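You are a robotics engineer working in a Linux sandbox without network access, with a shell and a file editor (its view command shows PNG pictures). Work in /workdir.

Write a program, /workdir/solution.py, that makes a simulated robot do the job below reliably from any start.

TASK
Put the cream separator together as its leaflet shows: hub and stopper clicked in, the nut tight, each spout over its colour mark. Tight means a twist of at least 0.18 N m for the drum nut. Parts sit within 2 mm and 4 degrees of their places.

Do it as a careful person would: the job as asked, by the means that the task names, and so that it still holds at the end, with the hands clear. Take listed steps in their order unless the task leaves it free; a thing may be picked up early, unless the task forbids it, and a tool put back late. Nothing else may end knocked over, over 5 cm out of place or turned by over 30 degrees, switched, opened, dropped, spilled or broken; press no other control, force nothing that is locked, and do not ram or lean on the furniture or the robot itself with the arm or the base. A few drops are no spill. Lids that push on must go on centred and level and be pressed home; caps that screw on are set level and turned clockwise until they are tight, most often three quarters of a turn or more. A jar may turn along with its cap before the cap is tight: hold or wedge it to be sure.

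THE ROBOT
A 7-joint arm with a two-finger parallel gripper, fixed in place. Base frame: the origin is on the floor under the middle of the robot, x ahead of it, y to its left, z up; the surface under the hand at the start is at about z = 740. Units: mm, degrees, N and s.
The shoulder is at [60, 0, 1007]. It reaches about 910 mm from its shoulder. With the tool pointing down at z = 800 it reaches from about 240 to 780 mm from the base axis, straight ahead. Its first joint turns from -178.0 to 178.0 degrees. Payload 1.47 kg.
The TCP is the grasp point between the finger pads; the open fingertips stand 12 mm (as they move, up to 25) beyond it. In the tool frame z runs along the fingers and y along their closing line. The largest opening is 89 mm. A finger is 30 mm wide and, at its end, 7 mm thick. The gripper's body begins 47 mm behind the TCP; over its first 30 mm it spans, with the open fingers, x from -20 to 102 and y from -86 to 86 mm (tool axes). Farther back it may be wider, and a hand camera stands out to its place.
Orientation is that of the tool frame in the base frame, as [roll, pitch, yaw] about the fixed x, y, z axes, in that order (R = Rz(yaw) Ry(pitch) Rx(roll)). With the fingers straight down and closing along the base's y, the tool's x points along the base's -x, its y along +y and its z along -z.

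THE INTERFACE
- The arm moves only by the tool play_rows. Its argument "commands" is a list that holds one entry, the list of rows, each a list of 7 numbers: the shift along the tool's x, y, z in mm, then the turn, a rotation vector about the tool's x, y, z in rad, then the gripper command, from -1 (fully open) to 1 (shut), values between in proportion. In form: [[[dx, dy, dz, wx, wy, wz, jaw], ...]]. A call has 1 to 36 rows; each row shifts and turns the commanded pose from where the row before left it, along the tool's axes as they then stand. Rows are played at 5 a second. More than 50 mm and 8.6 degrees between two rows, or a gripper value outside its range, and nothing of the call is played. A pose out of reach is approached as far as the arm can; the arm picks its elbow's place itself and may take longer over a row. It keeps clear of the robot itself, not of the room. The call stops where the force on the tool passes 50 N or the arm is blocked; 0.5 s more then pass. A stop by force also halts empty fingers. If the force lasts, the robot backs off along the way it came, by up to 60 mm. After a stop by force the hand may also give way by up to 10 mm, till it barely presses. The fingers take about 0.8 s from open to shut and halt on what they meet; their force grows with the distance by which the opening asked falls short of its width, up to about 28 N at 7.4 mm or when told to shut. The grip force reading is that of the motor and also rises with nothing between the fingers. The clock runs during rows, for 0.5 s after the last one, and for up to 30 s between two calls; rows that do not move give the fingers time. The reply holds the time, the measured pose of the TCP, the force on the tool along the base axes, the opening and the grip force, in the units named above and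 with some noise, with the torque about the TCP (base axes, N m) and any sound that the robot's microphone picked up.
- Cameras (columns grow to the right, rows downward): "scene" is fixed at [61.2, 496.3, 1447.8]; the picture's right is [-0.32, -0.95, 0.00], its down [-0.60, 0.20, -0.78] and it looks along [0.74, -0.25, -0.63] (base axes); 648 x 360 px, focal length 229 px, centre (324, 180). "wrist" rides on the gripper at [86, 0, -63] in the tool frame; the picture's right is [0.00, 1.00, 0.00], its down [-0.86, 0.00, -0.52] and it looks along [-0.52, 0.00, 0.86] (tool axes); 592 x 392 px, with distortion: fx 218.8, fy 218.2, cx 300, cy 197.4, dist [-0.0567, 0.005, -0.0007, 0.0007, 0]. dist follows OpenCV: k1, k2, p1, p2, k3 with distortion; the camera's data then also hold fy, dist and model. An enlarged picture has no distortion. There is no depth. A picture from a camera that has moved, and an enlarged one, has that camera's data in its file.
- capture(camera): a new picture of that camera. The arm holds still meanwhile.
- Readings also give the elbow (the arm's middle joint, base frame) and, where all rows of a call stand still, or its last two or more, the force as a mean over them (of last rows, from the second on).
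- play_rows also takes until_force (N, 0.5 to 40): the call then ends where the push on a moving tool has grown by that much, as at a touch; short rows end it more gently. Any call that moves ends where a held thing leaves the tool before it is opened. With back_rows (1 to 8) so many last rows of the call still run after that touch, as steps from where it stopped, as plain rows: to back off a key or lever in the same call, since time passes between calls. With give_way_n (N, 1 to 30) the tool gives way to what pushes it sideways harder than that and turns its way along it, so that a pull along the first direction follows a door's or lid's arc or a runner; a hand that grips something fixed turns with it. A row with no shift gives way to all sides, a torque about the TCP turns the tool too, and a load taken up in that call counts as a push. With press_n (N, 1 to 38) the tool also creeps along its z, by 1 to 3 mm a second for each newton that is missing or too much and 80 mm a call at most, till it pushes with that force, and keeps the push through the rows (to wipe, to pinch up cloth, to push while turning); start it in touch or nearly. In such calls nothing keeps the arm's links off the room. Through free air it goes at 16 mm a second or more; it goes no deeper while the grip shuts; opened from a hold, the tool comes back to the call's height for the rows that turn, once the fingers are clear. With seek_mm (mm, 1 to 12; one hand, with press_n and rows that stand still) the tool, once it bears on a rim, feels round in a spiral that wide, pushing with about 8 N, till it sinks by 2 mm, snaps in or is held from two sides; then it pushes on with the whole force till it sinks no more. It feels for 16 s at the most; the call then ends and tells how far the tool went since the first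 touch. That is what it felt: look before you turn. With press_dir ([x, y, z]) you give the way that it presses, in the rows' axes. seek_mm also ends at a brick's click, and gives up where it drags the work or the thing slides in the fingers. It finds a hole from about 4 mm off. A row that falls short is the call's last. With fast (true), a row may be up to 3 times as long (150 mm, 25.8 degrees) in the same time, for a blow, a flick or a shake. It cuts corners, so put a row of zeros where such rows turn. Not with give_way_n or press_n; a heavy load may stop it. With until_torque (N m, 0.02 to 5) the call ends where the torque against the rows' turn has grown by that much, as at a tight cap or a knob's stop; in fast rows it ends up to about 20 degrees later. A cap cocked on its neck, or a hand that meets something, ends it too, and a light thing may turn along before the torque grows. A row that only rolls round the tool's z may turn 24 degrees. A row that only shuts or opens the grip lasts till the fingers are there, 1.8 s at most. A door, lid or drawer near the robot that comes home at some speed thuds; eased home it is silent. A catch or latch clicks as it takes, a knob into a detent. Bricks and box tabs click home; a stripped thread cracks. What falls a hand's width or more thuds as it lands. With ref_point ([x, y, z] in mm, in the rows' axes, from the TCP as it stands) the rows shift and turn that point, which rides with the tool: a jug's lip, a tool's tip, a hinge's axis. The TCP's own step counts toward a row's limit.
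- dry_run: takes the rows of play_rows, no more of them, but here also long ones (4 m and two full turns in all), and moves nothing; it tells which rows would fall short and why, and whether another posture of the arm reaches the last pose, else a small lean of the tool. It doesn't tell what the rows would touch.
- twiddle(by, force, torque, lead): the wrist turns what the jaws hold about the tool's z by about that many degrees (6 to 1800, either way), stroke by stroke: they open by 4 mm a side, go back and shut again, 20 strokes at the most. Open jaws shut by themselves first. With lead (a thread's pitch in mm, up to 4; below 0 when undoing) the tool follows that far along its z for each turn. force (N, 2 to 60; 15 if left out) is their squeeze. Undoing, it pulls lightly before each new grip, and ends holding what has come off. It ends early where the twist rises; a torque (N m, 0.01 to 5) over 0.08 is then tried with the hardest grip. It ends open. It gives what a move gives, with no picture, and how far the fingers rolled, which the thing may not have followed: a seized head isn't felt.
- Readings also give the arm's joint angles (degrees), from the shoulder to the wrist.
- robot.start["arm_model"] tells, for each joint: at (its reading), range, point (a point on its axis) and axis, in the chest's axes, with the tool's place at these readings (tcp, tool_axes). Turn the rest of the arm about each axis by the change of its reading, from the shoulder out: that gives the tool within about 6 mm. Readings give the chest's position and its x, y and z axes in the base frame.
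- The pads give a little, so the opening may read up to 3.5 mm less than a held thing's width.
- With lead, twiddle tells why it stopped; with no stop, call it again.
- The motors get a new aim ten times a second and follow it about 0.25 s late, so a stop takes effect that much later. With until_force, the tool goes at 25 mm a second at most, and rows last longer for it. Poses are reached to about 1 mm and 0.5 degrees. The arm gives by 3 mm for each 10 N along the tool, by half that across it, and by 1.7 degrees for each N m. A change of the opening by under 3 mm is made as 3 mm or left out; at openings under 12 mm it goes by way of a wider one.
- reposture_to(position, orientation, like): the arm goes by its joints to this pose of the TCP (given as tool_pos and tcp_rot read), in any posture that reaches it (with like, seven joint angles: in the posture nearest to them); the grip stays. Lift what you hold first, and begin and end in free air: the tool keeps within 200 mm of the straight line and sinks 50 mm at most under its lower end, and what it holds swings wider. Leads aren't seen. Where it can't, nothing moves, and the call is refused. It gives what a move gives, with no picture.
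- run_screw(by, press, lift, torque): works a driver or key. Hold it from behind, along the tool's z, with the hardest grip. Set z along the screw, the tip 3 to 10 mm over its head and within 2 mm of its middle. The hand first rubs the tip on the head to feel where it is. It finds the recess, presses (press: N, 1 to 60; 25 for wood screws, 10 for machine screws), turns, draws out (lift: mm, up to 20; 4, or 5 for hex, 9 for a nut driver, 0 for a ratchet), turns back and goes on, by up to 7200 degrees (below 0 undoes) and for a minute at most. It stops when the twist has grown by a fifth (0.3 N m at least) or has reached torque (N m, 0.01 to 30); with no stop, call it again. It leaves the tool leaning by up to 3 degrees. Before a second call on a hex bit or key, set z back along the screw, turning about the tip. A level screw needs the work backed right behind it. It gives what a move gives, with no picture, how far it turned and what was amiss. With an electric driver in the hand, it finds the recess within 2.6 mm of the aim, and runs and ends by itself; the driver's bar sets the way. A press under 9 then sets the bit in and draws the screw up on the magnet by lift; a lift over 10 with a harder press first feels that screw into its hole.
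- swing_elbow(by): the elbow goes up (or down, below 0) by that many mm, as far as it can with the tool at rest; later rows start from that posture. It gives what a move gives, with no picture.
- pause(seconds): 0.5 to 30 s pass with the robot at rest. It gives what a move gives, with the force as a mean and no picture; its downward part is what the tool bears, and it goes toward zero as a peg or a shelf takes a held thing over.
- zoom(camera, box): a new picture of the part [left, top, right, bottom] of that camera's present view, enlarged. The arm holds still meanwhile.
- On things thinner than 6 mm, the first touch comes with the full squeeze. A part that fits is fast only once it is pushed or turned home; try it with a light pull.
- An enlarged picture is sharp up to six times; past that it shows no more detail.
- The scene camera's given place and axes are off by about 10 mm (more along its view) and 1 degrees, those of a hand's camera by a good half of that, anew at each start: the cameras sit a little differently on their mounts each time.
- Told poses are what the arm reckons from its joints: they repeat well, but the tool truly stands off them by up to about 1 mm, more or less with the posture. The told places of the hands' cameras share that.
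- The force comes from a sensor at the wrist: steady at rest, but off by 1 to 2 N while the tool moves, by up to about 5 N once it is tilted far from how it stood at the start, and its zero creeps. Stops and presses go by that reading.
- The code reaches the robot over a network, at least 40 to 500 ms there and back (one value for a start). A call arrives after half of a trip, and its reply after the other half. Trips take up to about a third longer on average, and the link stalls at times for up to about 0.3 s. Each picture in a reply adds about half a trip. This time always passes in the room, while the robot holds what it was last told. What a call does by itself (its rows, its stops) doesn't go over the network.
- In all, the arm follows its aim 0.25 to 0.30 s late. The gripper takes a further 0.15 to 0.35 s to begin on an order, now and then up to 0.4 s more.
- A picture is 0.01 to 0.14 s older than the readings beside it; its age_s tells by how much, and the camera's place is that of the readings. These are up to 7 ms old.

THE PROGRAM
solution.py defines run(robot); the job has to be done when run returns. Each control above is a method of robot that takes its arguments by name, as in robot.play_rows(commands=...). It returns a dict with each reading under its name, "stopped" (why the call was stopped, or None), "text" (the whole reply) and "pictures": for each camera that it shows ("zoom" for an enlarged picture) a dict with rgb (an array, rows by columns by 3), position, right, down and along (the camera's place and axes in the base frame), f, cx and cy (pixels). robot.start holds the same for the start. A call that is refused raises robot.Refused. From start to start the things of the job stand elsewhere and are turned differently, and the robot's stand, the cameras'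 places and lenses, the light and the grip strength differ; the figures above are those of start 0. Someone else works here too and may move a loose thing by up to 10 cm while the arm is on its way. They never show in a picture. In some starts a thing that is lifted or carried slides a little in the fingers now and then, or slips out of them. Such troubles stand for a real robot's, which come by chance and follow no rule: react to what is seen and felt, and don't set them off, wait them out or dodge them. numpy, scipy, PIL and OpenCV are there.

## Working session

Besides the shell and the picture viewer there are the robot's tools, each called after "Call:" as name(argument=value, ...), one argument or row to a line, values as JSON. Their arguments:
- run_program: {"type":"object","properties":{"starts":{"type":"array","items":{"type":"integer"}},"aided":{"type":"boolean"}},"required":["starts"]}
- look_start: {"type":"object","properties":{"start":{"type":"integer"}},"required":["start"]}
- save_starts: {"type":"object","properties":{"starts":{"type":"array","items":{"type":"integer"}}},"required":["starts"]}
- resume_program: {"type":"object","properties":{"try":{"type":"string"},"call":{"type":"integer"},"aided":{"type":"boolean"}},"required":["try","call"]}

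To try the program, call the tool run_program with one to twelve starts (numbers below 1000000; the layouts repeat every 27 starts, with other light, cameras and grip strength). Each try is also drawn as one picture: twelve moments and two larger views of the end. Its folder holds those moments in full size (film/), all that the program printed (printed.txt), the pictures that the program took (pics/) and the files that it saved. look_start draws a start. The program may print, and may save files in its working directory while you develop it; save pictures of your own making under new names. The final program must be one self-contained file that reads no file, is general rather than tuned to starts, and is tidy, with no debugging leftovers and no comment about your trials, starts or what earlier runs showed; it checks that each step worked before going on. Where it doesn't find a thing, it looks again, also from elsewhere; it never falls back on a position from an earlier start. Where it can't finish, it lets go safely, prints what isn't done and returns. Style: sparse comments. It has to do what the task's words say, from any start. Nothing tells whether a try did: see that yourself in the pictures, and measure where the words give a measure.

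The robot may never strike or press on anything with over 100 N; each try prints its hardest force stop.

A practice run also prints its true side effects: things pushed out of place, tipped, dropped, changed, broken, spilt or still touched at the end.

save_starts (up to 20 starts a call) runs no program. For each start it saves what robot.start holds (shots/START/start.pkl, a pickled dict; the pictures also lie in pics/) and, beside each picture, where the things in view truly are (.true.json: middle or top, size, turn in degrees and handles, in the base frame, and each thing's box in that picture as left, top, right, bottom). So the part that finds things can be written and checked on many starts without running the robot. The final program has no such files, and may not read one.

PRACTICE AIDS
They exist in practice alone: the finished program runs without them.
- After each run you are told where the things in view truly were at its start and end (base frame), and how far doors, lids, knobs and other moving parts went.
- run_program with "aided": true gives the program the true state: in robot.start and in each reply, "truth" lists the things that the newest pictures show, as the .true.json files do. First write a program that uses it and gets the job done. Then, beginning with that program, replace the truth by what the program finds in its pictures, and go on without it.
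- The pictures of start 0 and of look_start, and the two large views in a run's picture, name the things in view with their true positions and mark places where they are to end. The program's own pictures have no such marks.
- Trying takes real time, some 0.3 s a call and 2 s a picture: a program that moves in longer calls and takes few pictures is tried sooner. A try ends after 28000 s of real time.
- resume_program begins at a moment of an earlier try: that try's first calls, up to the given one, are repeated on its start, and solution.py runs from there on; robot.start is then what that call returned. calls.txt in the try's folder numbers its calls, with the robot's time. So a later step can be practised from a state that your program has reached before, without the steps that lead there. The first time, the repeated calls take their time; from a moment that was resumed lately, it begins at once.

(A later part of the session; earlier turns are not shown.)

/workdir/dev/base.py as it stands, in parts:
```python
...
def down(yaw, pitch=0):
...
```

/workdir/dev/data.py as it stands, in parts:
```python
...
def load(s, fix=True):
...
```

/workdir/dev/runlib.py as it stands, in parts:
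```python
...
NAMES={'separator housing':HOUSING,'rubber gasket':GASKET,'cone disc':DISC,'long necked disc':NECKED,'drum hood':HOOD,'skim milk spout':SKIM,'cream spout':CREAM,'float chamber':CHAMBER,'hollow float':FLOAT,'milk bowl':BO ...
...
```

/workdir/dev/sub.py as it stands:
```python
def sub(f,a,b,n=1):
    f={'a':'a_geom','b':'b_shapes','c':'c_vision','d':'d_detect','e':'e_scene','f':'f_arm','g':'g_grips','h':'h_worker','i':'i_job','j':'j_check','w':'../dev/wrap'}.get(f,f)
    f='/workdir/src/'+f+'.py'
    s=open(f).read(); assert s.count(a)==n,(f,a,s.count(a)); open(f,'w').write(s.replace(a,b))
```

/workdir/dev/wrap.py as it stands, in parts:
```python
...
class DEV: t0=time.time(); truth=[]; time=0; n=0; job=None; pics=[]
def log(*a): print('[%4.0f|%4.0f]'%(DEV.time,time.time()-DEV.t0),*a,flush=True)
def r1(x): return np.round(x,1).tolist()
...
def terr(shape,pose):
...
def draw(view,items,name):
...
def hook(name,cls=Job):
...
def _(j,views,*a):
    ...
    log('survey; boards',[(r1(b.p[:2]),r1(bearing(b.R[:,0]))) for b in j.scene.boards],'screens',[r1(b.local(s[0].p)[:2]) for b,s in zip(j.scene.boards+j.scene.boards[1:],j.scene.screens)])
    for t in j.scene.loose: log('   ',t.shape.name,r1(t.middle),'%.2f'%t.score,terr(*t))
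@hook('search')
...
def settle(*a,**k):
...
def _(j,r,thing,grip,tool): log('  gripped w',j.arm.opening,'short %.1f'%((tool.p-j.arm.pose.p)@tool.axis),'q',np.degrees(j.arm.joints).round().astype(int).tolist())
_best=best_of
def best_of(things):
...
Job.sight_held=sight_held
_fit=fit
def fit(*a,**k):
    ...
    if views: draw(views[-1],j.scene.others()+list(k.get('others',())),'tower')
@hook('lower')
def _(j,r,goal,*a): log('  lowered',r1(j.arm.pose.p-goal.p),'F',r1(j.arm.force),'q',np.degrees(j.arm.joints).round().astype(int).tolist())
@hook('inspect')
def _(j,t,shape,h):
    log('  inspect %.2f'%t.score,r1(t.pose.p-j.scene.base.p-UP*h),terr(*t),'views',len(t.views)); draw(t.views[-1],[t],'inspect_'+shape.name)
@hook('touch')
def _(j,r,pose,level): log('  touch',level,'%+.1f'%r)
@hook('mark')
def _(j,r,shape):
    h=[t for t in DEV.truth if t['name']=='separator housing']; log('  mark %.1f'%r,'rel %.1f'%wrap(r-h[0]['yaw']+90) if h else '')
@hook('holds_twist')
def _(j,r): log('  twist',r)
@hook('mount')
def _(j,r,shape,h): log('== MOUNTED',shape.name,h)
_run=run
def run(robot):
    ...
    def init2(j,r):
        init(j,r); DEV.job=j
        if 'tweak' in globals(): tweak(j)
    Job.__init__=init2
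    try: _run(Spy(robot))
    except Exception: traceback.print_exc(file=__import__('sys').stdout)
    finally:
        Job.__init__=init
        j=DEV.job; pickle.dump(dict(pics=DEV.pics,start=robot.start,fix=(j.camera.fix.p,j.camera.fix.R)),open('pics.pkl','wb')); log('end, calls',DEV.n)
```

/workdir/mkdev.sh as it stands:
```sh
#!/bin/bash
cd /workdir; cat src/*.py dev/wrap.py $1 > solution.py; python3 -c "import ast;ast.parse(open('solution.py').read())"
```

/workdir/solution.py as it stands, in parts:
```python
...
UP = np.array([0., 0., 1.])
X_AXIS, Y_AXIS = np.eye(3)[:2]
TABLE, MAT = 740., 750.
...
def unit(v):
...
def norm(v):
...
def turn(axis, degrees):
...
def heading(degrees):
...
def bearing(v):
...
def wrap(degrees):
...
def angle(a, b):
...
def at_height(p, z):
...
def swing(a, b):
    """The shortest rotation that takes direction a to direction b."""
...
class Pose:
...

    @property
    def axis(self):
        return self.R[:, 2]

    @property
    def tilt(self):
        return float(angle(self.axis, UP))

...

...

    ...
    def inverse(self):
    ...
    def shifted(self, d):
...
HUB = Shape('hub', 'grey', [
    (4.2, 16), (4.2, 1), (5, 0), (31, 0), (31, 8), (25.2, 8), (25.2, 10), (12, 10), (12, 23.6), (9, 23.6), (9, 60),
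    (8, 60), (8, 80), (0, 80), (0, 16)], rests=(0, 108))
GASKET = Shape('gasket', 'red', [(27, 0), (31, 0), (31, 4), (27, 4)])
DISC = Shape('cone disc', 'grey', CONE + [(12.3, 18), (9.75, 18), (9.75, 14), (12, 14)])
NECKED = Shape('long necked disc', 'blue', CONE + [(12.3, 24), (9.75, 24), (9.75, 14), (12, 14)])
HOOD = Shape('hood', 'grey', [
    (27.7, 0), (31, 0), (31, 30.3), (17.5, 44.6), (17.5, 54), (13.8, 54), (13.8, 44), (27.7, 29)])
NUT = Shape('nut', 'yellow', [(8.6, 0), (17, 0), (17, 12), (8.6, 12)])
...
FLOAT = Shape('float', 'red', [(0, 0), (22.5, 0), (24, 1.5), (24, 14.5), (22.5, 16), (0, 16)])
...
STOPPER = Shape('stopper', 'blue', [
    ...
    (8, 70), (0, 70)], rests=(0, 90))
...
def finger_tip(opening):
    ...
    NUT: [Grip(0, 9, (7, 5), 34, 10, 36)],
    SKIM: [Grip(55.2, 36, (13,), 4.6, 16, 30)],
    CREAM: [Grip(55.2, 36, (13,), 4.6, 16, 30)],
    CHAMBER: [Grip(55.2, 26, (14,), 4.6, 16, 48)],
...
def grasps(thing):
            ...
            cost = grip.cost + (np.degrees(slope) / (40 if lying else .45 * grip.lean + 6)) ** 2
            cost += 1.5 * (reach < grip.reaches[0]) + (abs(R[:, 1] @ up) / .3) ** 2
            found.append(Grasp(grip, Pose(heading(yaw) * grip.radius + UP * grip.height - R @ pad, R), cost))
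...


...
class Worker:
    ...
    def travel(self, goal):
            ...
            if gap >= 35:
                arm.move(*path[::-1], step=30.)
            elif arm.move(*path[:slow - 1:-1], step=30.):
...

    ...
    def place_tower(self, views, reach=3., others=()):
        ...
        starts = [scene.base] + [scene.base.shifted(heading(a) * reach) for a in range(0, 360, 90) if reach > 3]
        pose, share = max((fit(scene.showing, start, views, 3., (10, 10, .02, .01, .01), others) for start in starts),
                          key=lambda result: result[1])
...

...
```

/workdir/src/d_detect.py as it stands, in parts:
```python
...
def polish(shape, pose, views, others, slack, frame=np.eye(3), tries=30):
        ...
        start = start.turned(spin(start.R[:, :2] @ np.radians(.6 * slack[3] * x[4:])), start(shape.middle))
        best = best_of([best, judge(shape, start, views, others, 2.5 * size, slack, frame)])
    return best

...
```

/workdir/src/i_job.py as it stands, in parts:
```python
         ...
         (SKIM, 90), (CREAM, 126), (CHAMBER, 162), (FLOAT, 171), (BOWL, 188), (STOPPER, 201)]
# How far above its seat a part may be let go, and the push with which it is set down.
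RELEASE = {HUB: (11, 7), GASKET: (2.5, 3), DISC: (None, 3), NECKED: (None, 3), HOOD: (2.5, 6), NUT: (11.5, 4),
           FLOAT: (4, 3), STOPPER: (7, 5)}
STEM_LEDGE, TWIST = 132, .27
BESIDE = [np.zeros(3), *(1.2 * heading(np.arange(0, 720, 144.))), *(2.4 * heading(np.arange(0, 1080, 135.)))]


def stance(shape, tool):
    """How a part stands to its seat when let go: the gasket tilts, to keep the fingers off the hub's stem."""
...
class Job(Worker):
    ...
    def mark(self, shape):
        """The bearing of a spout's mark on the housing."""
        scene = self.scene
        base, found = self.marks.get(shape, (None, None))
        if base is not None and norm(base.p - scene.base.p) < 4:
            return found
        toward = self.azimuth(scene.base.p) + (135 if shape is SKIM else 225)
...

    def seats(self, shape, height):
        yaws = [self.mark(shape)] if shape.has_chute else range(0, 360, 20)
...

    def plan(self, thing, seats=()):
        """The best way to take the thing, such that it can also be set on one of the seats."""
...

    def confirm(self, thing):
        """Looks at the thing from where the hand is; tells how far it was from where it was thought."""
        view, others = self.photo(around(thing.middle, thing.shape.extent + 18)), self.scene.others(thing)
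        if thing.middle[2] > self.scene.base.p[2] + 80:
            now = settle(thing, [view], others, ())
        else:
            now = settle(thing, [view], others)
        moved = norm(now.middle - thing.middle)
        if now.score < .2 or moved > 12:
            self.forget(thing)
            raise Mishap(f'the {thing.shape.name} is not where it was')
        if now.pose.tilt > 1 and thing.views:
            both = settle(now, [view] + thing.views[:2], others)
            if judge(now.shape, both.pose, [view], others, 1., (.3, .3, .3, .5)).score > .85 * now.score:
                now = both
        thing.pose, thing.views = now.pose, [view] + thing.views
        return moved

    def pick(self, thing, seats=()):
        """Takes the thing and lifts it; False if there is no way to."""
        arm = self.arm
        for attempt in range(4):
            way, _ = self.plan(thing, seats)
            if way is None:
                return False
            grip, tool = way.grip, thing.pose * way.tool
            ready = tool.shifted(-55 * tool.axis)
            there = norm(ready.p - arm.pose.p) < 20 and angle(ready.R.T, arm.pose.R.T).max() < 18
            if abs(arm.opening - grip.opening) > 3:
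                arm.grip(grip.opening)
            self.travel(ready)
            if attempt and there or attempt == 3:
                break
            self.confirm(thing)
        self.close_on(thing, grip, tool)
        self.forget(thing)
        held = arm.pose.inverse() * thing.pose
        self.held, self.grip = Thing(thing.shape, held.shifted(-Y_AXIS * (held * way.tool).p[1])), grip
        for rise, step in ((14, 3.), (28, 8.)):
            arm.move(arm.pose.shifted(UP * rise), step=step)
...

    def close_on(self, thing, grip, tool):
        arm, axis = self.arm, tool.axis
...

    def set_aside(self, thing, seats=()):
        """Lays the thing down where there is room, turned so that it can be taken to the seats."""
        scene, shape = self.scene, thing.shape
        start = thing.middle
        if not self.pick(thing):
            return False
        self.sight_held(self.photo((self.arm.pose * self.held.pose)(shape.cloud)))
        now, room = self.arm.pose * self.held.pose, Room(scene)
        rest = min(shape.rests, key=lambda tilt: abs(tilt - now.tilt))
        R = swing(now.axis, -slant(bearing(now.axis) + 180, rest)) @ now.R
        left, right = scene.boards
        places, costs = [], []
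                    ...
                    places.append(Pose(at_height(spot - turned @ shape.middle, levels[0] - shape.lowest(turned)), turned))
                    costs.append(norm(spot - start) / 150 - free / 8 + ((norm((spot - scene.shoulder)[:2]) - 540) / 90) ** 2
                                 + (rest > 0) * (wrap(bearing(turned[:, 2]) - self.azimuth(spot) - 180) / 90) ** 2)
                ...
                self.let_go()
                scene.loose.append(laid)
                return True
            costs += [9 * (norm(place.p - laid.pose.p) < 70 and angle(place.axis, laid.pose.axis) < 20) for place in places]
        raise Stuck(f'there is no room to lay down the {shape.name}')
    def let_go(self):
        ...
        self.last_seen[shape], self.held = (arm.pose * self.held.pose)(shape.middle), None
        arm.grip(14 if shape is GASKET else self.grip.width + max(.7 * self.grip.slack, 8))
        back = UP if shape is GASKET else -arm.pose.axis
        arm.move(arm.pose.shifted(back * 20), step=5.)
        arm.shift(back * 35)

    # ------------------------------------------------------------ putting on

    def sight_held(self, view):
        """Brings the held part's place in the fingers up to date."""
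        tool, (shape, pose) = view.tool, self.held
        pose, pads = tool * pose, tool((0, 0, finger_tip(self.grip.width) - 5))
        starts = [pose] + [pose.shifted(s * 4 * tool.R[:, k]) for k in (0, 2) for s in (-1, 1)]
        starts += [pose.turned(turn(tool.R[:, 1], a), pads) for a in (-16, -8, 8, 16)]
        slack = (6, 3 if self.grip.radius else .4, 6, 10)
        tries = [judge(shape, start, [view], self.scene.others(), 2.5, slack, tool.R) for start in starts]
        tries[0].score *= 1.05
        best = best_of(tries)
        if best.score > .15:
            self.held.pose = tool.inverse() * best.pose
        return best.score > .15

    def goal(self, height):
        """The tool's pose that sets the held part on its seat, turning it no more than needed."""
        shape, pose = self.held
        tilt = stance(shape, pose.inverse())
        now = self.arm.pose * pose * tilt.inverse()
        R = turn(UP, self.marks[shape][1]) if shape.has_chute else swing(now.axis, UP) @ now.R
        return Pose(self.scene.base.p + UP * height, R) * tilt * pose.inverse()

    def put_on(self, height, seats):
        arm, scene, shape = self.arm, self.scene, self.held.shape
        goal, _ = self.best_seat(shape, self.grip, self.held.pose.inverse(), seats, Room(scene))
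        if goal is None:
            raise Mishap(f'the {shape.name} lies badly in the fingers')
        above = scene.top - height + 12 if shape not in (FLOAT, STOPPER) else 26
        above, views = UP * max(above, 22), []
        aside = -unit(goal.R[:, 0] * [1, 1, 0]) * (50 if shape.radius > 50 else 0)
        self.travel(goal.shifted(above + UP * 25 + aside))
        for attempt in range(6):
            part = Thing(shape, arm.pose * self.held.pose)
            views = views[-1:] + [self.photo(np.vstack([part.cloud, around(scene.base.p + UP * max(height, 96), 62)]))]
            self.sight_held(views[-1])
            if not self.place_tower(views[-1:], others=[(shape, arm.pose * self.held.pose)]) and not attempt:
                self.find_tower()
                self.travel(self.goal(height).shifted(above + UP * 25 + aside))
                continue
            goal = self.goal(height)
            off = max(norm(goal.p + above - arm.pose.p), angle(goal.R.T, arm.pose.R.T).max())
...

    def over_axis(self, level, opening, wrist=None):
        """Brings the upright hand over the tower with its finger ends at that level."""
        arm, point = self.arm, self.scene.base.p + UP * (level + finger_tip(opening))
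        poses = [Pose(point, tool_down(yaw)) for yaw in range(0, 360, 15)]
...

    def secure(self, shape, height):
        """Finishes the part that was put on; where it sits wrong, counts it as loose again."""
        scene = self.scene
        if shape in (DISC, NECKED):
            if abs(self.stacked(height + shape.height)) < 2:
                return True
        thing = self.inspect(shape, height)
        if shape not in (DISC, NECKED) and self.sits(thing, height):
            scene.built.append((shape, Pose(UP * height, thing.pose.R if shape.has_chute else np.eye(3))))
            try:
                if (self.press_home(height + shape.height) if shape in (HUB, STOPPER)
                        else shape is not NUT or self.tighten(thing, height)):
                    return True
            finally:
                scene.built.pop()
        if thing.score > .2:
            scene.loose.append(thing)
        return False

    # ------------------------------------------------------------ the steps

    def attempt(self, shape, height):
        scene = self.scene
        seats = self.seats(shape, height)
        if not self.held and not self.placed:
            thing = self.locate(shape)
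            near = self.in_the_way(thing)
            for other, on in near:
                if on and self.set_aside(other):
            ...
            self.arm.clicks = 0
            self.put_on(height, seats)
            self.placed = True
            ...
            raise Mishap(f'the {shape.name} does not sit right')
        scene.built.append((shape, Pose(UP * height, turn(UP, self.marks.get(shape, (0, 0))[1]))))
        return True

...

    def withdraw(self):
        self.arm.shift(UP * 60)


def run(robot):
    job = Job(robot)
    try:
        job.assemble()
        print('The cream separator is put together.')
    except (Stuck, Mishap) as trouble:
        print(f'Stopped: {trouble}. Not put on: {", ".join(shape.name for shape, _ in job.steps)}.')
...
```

```bash
cd /workdir && python3 - <<'E'
import sys; sys.path.insert(0,'dev')
from sub import sub
sub('d',"        best = best_of([best, judge(shape, start, views, others, 2.5 * size, slack, frame)])\n","""        best = max(best, judge(shape, start, views, others, 2.5 * size, slack, frame),
                   key=lambda thing: thing.score - .008 * norm(thing.middle - pose(shape.middle)))
""")
sub('g',"SKIM: [Grip(55.2, 36, (13,), 4.6, 16, 30)]","SKIM: [Grip(55.2, 36, (20, 16, 12), 4.6, 16, 30)]")
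sub('g',"CREAM: [Grip(55.2, 36, (13,), 4.6, 16, 30)]","CREAM: [Grip(55.2, 36, (20, 14), 4.6, 16, 30)]")
sub('g',"cost += 1.5 * (reach < grip.reaches[0])","cost += 1.5 * grip.reaches.index(reach)")
sub('g','''    @property
    def shallow''','''    @property
    def parting(self):
        """The opening at which the part is let go."""
        return 14. if self.shallow and self.radius else self.width + 8

    @property
    def shallow''')
s=open('src/i_job.py').read()
def cut(a,b,new):
    global s
    i=s.index(a); j=s.index(b,i); s=s[:i]+new+s[j:]
cut("# How far above","def stance",'''# How far above its seat a part may be let go, and the push with which it is set down.
RELEASE = {HUB: (11, 7), GASKET: (2.5, 3), DISC: (None, 3), NECKED: (None, 3), HOOD: (2.5, 6), NUT: (11.5, 4),
           FLOAT: (3, 3), STOPPER: (7, 5)}
PRESSED = HUB, NUT, STOPPER
STEM_LEDGE, TWIST = 132, .27


''')
cut("    def seats(","    def plan(",'''    def seat(self, shape, height):
        """Where a part belongs: in the ring beneath it, and as near the housing's axis as that allows."""
        ring = [place.p for part, place in self.scene.built if part.radius > 50][-1]
        p = self.scene.base.p + at_height(ring * (.6 if shape.radius > 50 else 1), height)
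        return Pose(p, turn(UP, self.marks[shape][1]) if shape.has_chute else np.eye(3))

    def seats(self, shape, height):
        if shape.has_chute:
            self.mark(shape)
        return [self.seat(shape, height) * Pose(R=turn(UP, yaw)) for yaw in range(0, 360, 360 if shape.has_chute else 20)]

    def best_seat(self, shape, grip, tool, seats, room, costs=0.):
        """The tool's pose for setting down a part held that way, and its cost."""
        poses = [seat * stance(shape, tool) * tool for seat in seats]
        q, effort = self.effort(poses, [pose.shifted(UP * 90) for pose in poses])
        lift = UP * {DISC: 6, NECKED: 6, NUT: 8, FLOAT: 1, GASKET: 3}.get(shape, 0)

        def extra(i):
            gap, floor = room.gaps(poses[i].shifted(lift), grip.parting, links=self.kinematics.links(q[i]))
            return crowding(gap, -2, 4) + crowding(floor, -3, -2)

        best, cost = cheapest(effort + costs, extra)
        return None if best is None else poses[best], cost

''')
cut("    def confirm(","    def close_on(",'''    def confirm(self, thing):
        """Looks at the thing from where the hand is; tells how far it was from where it was thought."""
        view, others = self.photo(np.vstack([thing.cloud, around(thing.middle, thing.shape.extent + 15)])), self.scene.others(thing)
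        levels = () if thing.middle[2] > TABLE + 80 else (TABLE, MAT, MAT + 8)
        now = settle(thing, [view], others, levels, 16)
        moved = max(norm(now.middle - thing.middle), angle(now.pose.axis, thing.pose.axis) / 2)
        if now.score < .33 or moved > 12:
            self.forget(thing)
            raise Mishap(f'the {thing.shape.name} is not where it was')
        if now.pose.tilt > 1 and thing.views and moved < 6:
            both = settle(now, [view] + thing.views[:2], others, levels, 6)
            if judge(now.shape, both.pose, [view], others, 1., (.3, .3, .3, .5)).score > .88 * now.score:
                now = both
        if now.shape.has_chute:
            aim_chute(now, [view] + thing.views[:2] * int(moved < 3), others)
        thing.pose, thing.views = now.pose, [view] + thing.views * int(moved < 6)
        return moved

    def pick(self, thing, seats=()):
        """Takes the thing and lifts it; False if there is no way to."""
        arm = self.arm
        for _ in range(4):
            way, _ = self.plan(thing, seats)
            if way is None:
                return False
            if abs(arm.opening - way.grip.opening) > 3:
                arm.grip(way.grip.opening)
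            self.travel(thing.pose * way.tool * Pose(-55 * UP))
            if self.confirm(thing) < 2:
                break
        self.close_on(thing, way.grip, thing.pose * way.tool)
        self.forget(thing)
        held = arm.pose.inverse() * thing.pose
        self.held, self.grip = Thing(thing.shape, held.shifted(-Y_AXIS * (held * way.tool).p[1])), way.grip
        arm.play(arm.rows([arm.pose.shifted(UP * 12)], 3.) + arm.rows([arm.pose.shifted(UP * 30)], 8.))
        self.check_hold()
        return True

''')
cut("    def set_aside(","        now, room = self.arm.pose * self.held.pose",'''    def set_aside(self, thing, seats=()):
        """Moves the thing to where there is room, turned so that it can be taken to the seats."""
        if not self.pick(thing):
            return False
        self.lay_down(seats)
        return True

    def lay_down(self, seats=()):
        scene, shape = self.scene, self.held.shape
        self.sight_held(self.photo((self.arm.pose * self.held.pose)(shape.cloud)))
''')
s=s.replace("costs.append(norm(spot - start) / 150","costs.append(norm(spot - now.p) / 150")
s=s.replace("""                scene.loose.append(laid)
                return True
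""","""                scene.loose.append(laid)
                return
""")
s=s.replace("arm.grip(14 if shape is GASKET else self.grip.width + max(.7 * self.grip.slack, 8))","arm.grip(self.grip.parting)")
s=s.replace("""        arm.move(arm.pose.shifted(back * 20), step=5.)
        arm.shift(back * 35)
""","""        arm.play(arm.rows([arm.pose.shifted(back * 20)], 5.) + arm.rows([arm.pose.shifted(back * 35)], 12.))
""")
cut("    def sight_held(","    def over_axis(",'''    def sight_held(self, view):
        """Brings the held part's place in the fingers up to date."""
        tool, (shape, pose) = view.tool, self.held
        pose, pads, others = tool * pose, tool((0, 0, finger_tip(self.grip.width) - 5)), self.scene.others()
        slack = (6, 3 if self.grip.radius else .4, 6, 8)
        best = polish(shape, pose, [view], others, slack, tool.R)
        if best.score < .58:
            slid = [pose.turned(turn(tool.R[:, 1], a), pads).shifted(d * tool.axis) for a in range(-30, 31, 10) for d in (0, 6)]
            slid = best_of([judge(shape, start, [view], others, 3., slack, tool.R) for start in slid])
            slid = polish(shape, slid.pose, [view], others, slack, tool.R, 10)
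            best = slid if slid.score > 1.1 * best.score else best
        if best.score > .25:
            if shape.has_chute:
                aim_chute(best, [view], others, 6.)
            self.held.pose = tool.inverse() * best.pose

    def goal(self, height):
        """The tool's pose that sets the held part on its seat, turning it no more than needed."""
        shape, pose = self.held
        seat, tilt = self.seat(shape, height), stance(shape, pose.inverse())
        now = self.arm.pose * pose * tilt.inverse()
        return Pose(seat.p, seat.R if shape.has_chute else swing(now.axis, UP) @ now.R) * tilt * pose.inverse()

    def sight(self, height):
        """Sees the held part and the tower in one picture."""
        shape, pose = self.held
        view = self.photo(np.vstack([(self.arm.pose * pose)(shape.cloud), around(self.scene.base.p + UP * max(height, 96), 62)]))
        self.sight_held(view)
        return self.place_tower([view], others=[(shape, self.arm.pose * self.held.pose)])

    def carry_over(self, height):
        """Brings the held part over the tower; returns how far above its seat it then is."""
        scene, shape = self.scene, self.held.shape
        above = 26 if shape in (FLOAT, STOPPER) else max(scene.top - height + 12, 22)
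        for _ in range(4):
            before = self.held.pose
            goal, _ = self.best_seat(shape, self.grip, before.inverse(), self.seats(shape, height), Room(scene))
            if goal is None:
                break
            aside = -unit(goal.R[:, 0] * [1, 1, 0]) * (50 if shape.radius > 50 else 0)
            self.travel(goal.shifted(UP * (above + 25) + aside))
            if not self.sight(height):
                self.find_tower()
            elif angle(before.axis, self.held.pose.axis) < 6:
                return above
        self.lay_down()
        raise Mishap(f'the {shape.name} lay badly in the fingers')

    def line_up(self, height, above):
        """Looks and corrects until the held part is straight over its seat."""
        arm = self.arm
        for looks in range(5):
            goal = self.goal(height).shifted(UP * above)
            off = max(norm(goal.p - arm.pose.p), angle(goal.R.T, arm.pose.R.T).max())
            if looks and off < 2.5:
                break
            if arm.feel(goal, force=5., step=5.):
                arm.shift(UP * 10)
            self.check_hold()
            self.sight(height)

    def put_on(self, height):
        shape = self.held.shape
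        above = self.carry_over(height)
        for spread in (1.1, 1.1, 2.2):
            self.line_up(height, above)
            if shape.radius > 50:
                self.line_up(height, 15)
            if self.lower(height, spread):
                return self.let_go()
            self.arm.shift(UP * 10)
        self.arm.shift(UP * above)
        self.lay_down()
        raise Mishap(f'the {shape.name} did not go on')

    def lower(self, height, spread):
        """Lowers the held part till it is near enough its seat; where it catches, tries beside."""
        arm, shape, goal = self.arm, self.held.shape, self.goal(height)
        enough, push = RELEASE.get(shape, (2.5, 3.5))
        if enough is None:
            enough, goal = STEM_LEDGE - height - 5, goal.shifted(UP * 5)
        for beside in (np.zeros(3), *(spread * heading(np.array([0., 180, 90, 270]) + self.azimuth(goal.p)))):
            aim = goal.shifted(beside)
            arm.move(Pose(at_height(aim.p, arm.pose.p[2]), aim.R))
            arm.feel(aim.shifted(-UP * (1 + push / 2)), force=push)
            self.check_hold()
            if arm.pose.p[2] - goal.p[2] < enough:
                return True
            arm.shift(UP * (3 + push / 2))
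        return False

    # ------------------------------------------------------------ making sure

    def inspect(self, shape, height):
        """The part as it now sits on the tower, and whether that is right."""
        scene, seat = self.scene, self.seat(shape, height)
        points = np.vstack([seat(shape.cloud), around(seat.p, 62)])
        toward = bearing(seat.R[:, 0]) + 180 if shape.has_chute else self.azimuth(seat.p)
        views = [self.photo(points)]
        for side in (30, -60, None):
            self.place_tower(views[-1:], others=[(shape, seat)])
            seat, others = self.seat(shape, height), scene.others()
            free = best_of([judge(shape, seat.shifted(UP * z), views, others, 3., (5, 5, 8, 10)) for z in (0, 4, 9, 18)])
            free = settle(free, views, others, (), 10)
            level = judge(shape, seat, views, others, 2.5, (3, 3, .05, .03))
            thing = level if level.score > .92 * free.score else free
            aimed = not shape.has_chute or aim_chute(thing, views, others)
            right = aimed and self.sits(thing, seat)
            if right or side is None:
                return thing, right
            views = views[-1:] + [self.look(points, slant(toward + side, 22), 220.)]

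    @staticmethod
    def sits(thing, seat):
        """Whether the part is on its seat, or, if it has yet to be pressed or screwed home, ready for that."""
        d, shape = thing.pose.p - seat.p, thing.shape
        off, high, tilt = (2.5, RELEASE[shape][0] + 1, 9) if shape in PRESSED else (1.6, 1.6, 2.5)
        turned = shape.has_chute and angle(thing.pose.R[:, 0], seat.R[:, 0]) > 2.5
        return thing.score > .25 and norm(d[:2]) < off and -3 < d[2] < high and thing.pose.tilt < tilt and not turned

''')
cut("    def secure(","    # ------------------------------------------------------------ the steps",'''    def secure(self, shape, height):
        """Finishes the part that was put on and counts it to the tower; where it sits wrong, it is loose again."""
        scene, place = self.scene, Pose(UP * height)
        if shape in (DISC, NECKED) and abs(self.stacked(height + shape.height)) < 2:
            scene.built.append((shape, place))
            return True
        thing, right = self.inspect(shape, height)
        if shape.radius > 50 or shape in (FLOAT, STOPPER):
            place = Pose(at_height(thing.pose.p - scene.base.p, height), swing(thing.pose.axis, UP) @ thing.pose.R)
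        if right and shape in PRESSED:
            scene.built.append((shape, place))
            try:
                right = self.tighten(thing, height) if shape is NUT else self.press_home(height + shape.height)
            finally:
                scene.built.pop()
        if right and shape not in (DISC, NECKED):
            scene.built.append((shape, place))
            return True
        if thing.score > .3:
            scene.loose.append(thing)
        return False

''')
s=s.replace("self.put_on(height, seats)","self.put_on(height)")
s=s.replace("        scene.built.append((shape, Pose(UP * height, turn(UP, self.marks.get(shape, (0, 0))[1]))))\n","")
s=s.replace("""        scene = self.scene
        seats = self.seats(shape, height)
        if not self.held and not self.placed:
""","""        seats = self.seats(shape, height)
        if self.held and self.held.shape is not shape:
            self.lay_down()
        if not self.held and not self.placed:
""")
s=s.replace("arm, point = self.arm, self.scene.base.p + UP * (level + finger_tip(opening))","arm, scene = self.arm, self.scene\n        point = scene.base(at_height(scene.built[-1][1].p, level + finger_tip(opening)))")
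s=s.replace("""    def withdraw(self):
        self.arm.shift(UP * 60)
""","""    def withdraw(self):
        \"\"\"Lays down what is still in the hand, and takes the hand clear.\"\"\"
        for _ in range(3):
            try:
                if self.held:
                    self.lay_down()
            except (Stuck, Mishap) as trouble:
                print(f'Laying down: {trouble}.')
        self.arm.shift(UP * 60)
""")
open('src/i_job.py','w').write(s)
sub('h',"fit(scene.showing, start, views, 3., (10, 10, .02, .01, .01), others)","fit(scene.showing, start, views, 3., (10, 10, .02, .01, .01), [*scene.loose, *others])")
sub('h',"step=30.","step=36.",2)
# wrapper
s=open('dev/wrap.py').read()
cut("_best=best_of","_fit=fit",'''_polish=polish
def polish(*a,**k):
    DEV.best=_polish(*a,**k); return DEV.best
_sight=Job.sight_held
def sight_held(j,view):
    old=j.held.pose; r=_sight(j,view); sh,po=j.held
    log('  held %.2f'%DEV.best.score,'shift',r1(po(sh.middle)-old(sh.middle)),'turn %.1f'%angle(po.axis,old.axis),terr(sh,view.tool*po)); DEV.hv=view; return r
Job.sight_held=sight_held
DEV.moves=[]
for _n in('move','feel'):
    def _w(f,_n=_n):
        def g(arm,*poses,**k):
            a=arm.pose; r=f(arm,*poses,**k)
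            if poses: DEV.moves.append((DEV.n,_n,a.p,a.R,poses[-1].p,poses[-1].R,arm.pose.p,arm.pose.R,arm.force,arm.stopped))
            return r
        return g
    setattr(Arm,_n,_w(getattr(Arm,_n)))
''')
cut("@hook('lower')","@hook('touch')",'''@hook('lower')
def _(j,r,h,*a): log('  lowered',r,[r1(m[6]-j.goal(h).p) for m in DEV.moves if m[1]=='feel' and m[0]>DEV.sighted],'F',r1(j.arm.force),'w',j.arm.opening)
@hook('sight')
def _(j,r,*a): DEV.sighted=DEV.n
@hook('inspect')
def _(j,r,shape,h):
    t,ok=r; log('  inspect',ok,'%.2f'%t.score,r1(t.pose.p-j.scene.base.p-UP*h),terr(*t),'views',len(t.views)); draw(t.views[-1],[t],'inspect_'+shape.name)
@hook('lay_down')
def _(j,r,*a): log('  laid',r1(j.scene.loose[-1].middle))
''')
s=s.replace("dict(pics=DEV.pics,","dict(moves=DEV.moves,pics=DEV.pics,")
s=s.replace("def _(j,r,shape,h): log('== MOUNTED',shape.name,h)","def _(j,r,shape,h): log('== MOUNTED',shape.name,h,'call',DEV.n); save(j)")
s=s.replace("@hook('mount')","""SHAPES={v.name:v for v in NAMES.values()}
def save(j,name=None):
    s=j.scene; P=lambda p:(p.p,p.R); st=j.start
    pickle.dump(dict(start={k:v for k,v in st.items()},fix=P(j.camera.fix),boards=[P(b) for b in s.boards],borders=[P(b) for b in s.borders],screens=[(P(a),b) for a,b in s.screens],base=P(s.base),
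        built=[(a.name,P(b)) for a,b in s.built],loose=[(t.shape.name,P(t.pose),t.score) for t in s.loose],marks={k.name:(P(v[0]),v[1]) for k,v in j.marks.items()}),open(name or 'state%d.pkl'%DEV.n,'wb'))
def restore(j,d):
    s=j.scene; j.camera.fix=Pose(*d['fix']); s.boards=[Pose(*b) for b in d['boards']]; s.borders=[Pose(*b) for b in d['borders']]; s.screens=[(Pose(*a),b) for a,b in d['screens']]
    s.base=Pose(*d['base']); s.built=[(SHAPES[a],Pose(*b)) for a,b in d['built']]; s.loose=[Thing(SHAPES[a],Pose(*b),c) for a,b,c in d['loose']]; s.unknown_top=None
    j.marks={SHAPES[k]:(Pose(*v[0]),v[1]) for k,v in d['marks'].items()}; j.steps=STEPS[len(s.built)-1:]
@hook('mount')""")
s=s.replace("    for t in j.scene.loose: log('   ',","    save(j,'state0.pkl')\n    for t in j.scene.loose: log('   ',")
s=s.replace("""        init(j,r); DEV.job=j
""","""        DEV.job=j
        if 'RESUME' in globals():
            d=pickle.load(open(RESUME,'rb')); now=r.start; r.start=d['start']; init(j,r); j.arm.note(now); j.arm.jaw=1-2*j.arm.opening/88.8; restore(j,d); j.get_bearings=lambda:None
            j.survey=lambda *a,**k:j.__dict__.pop('survey')
        else: init(j,r)
        j.start=r.start
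""")
s=s.replace("start=robot.start,fix","start=j.start,fix")
open('dev/wrap.py','w').write(s)
E
./mkdev.sh; python3 -m pyflakes solution.py 2>/dev/null | head; python3 -c "import solution"
```

```text
(no output)
```

```bash
cd /workdir; wc -l src/*.py dev/*.py; cat mkdev.sh; ls runs | tail -5
```

```text
   123 src/a_geom.py
   155 src/b_shapes.py
   232 src/c_vision.py
   231 src/d_detect.py
    97 src/e_scene.py
   122 src/f_arm.py
    95 src/g_grips.py
   231 src/h_worker.py
   541 src/i_job.py
   114 dev/base.py
    39 dev/bundle.py
    24 dev/data.py
    45 dev/exp.py
    14 dev/mont.py
    62 dev/runlib.py
     5 dev/showdata.py
     4 dev/sub.py
    29 dev/tools.py
     7 dev/v0.py
    15 dev/v1.py
    69 dev/v2.py
   144 dev/wrap.py
  2398 total
#!/bin/bash
cd /workdir; cat src/*.py dev/wrap.py $1 > solution.py; python3 -c "import ast;ast.parse(open('solution.py').read())"
026_start9
027_start20
028_start20
029_start20
030_start20
```

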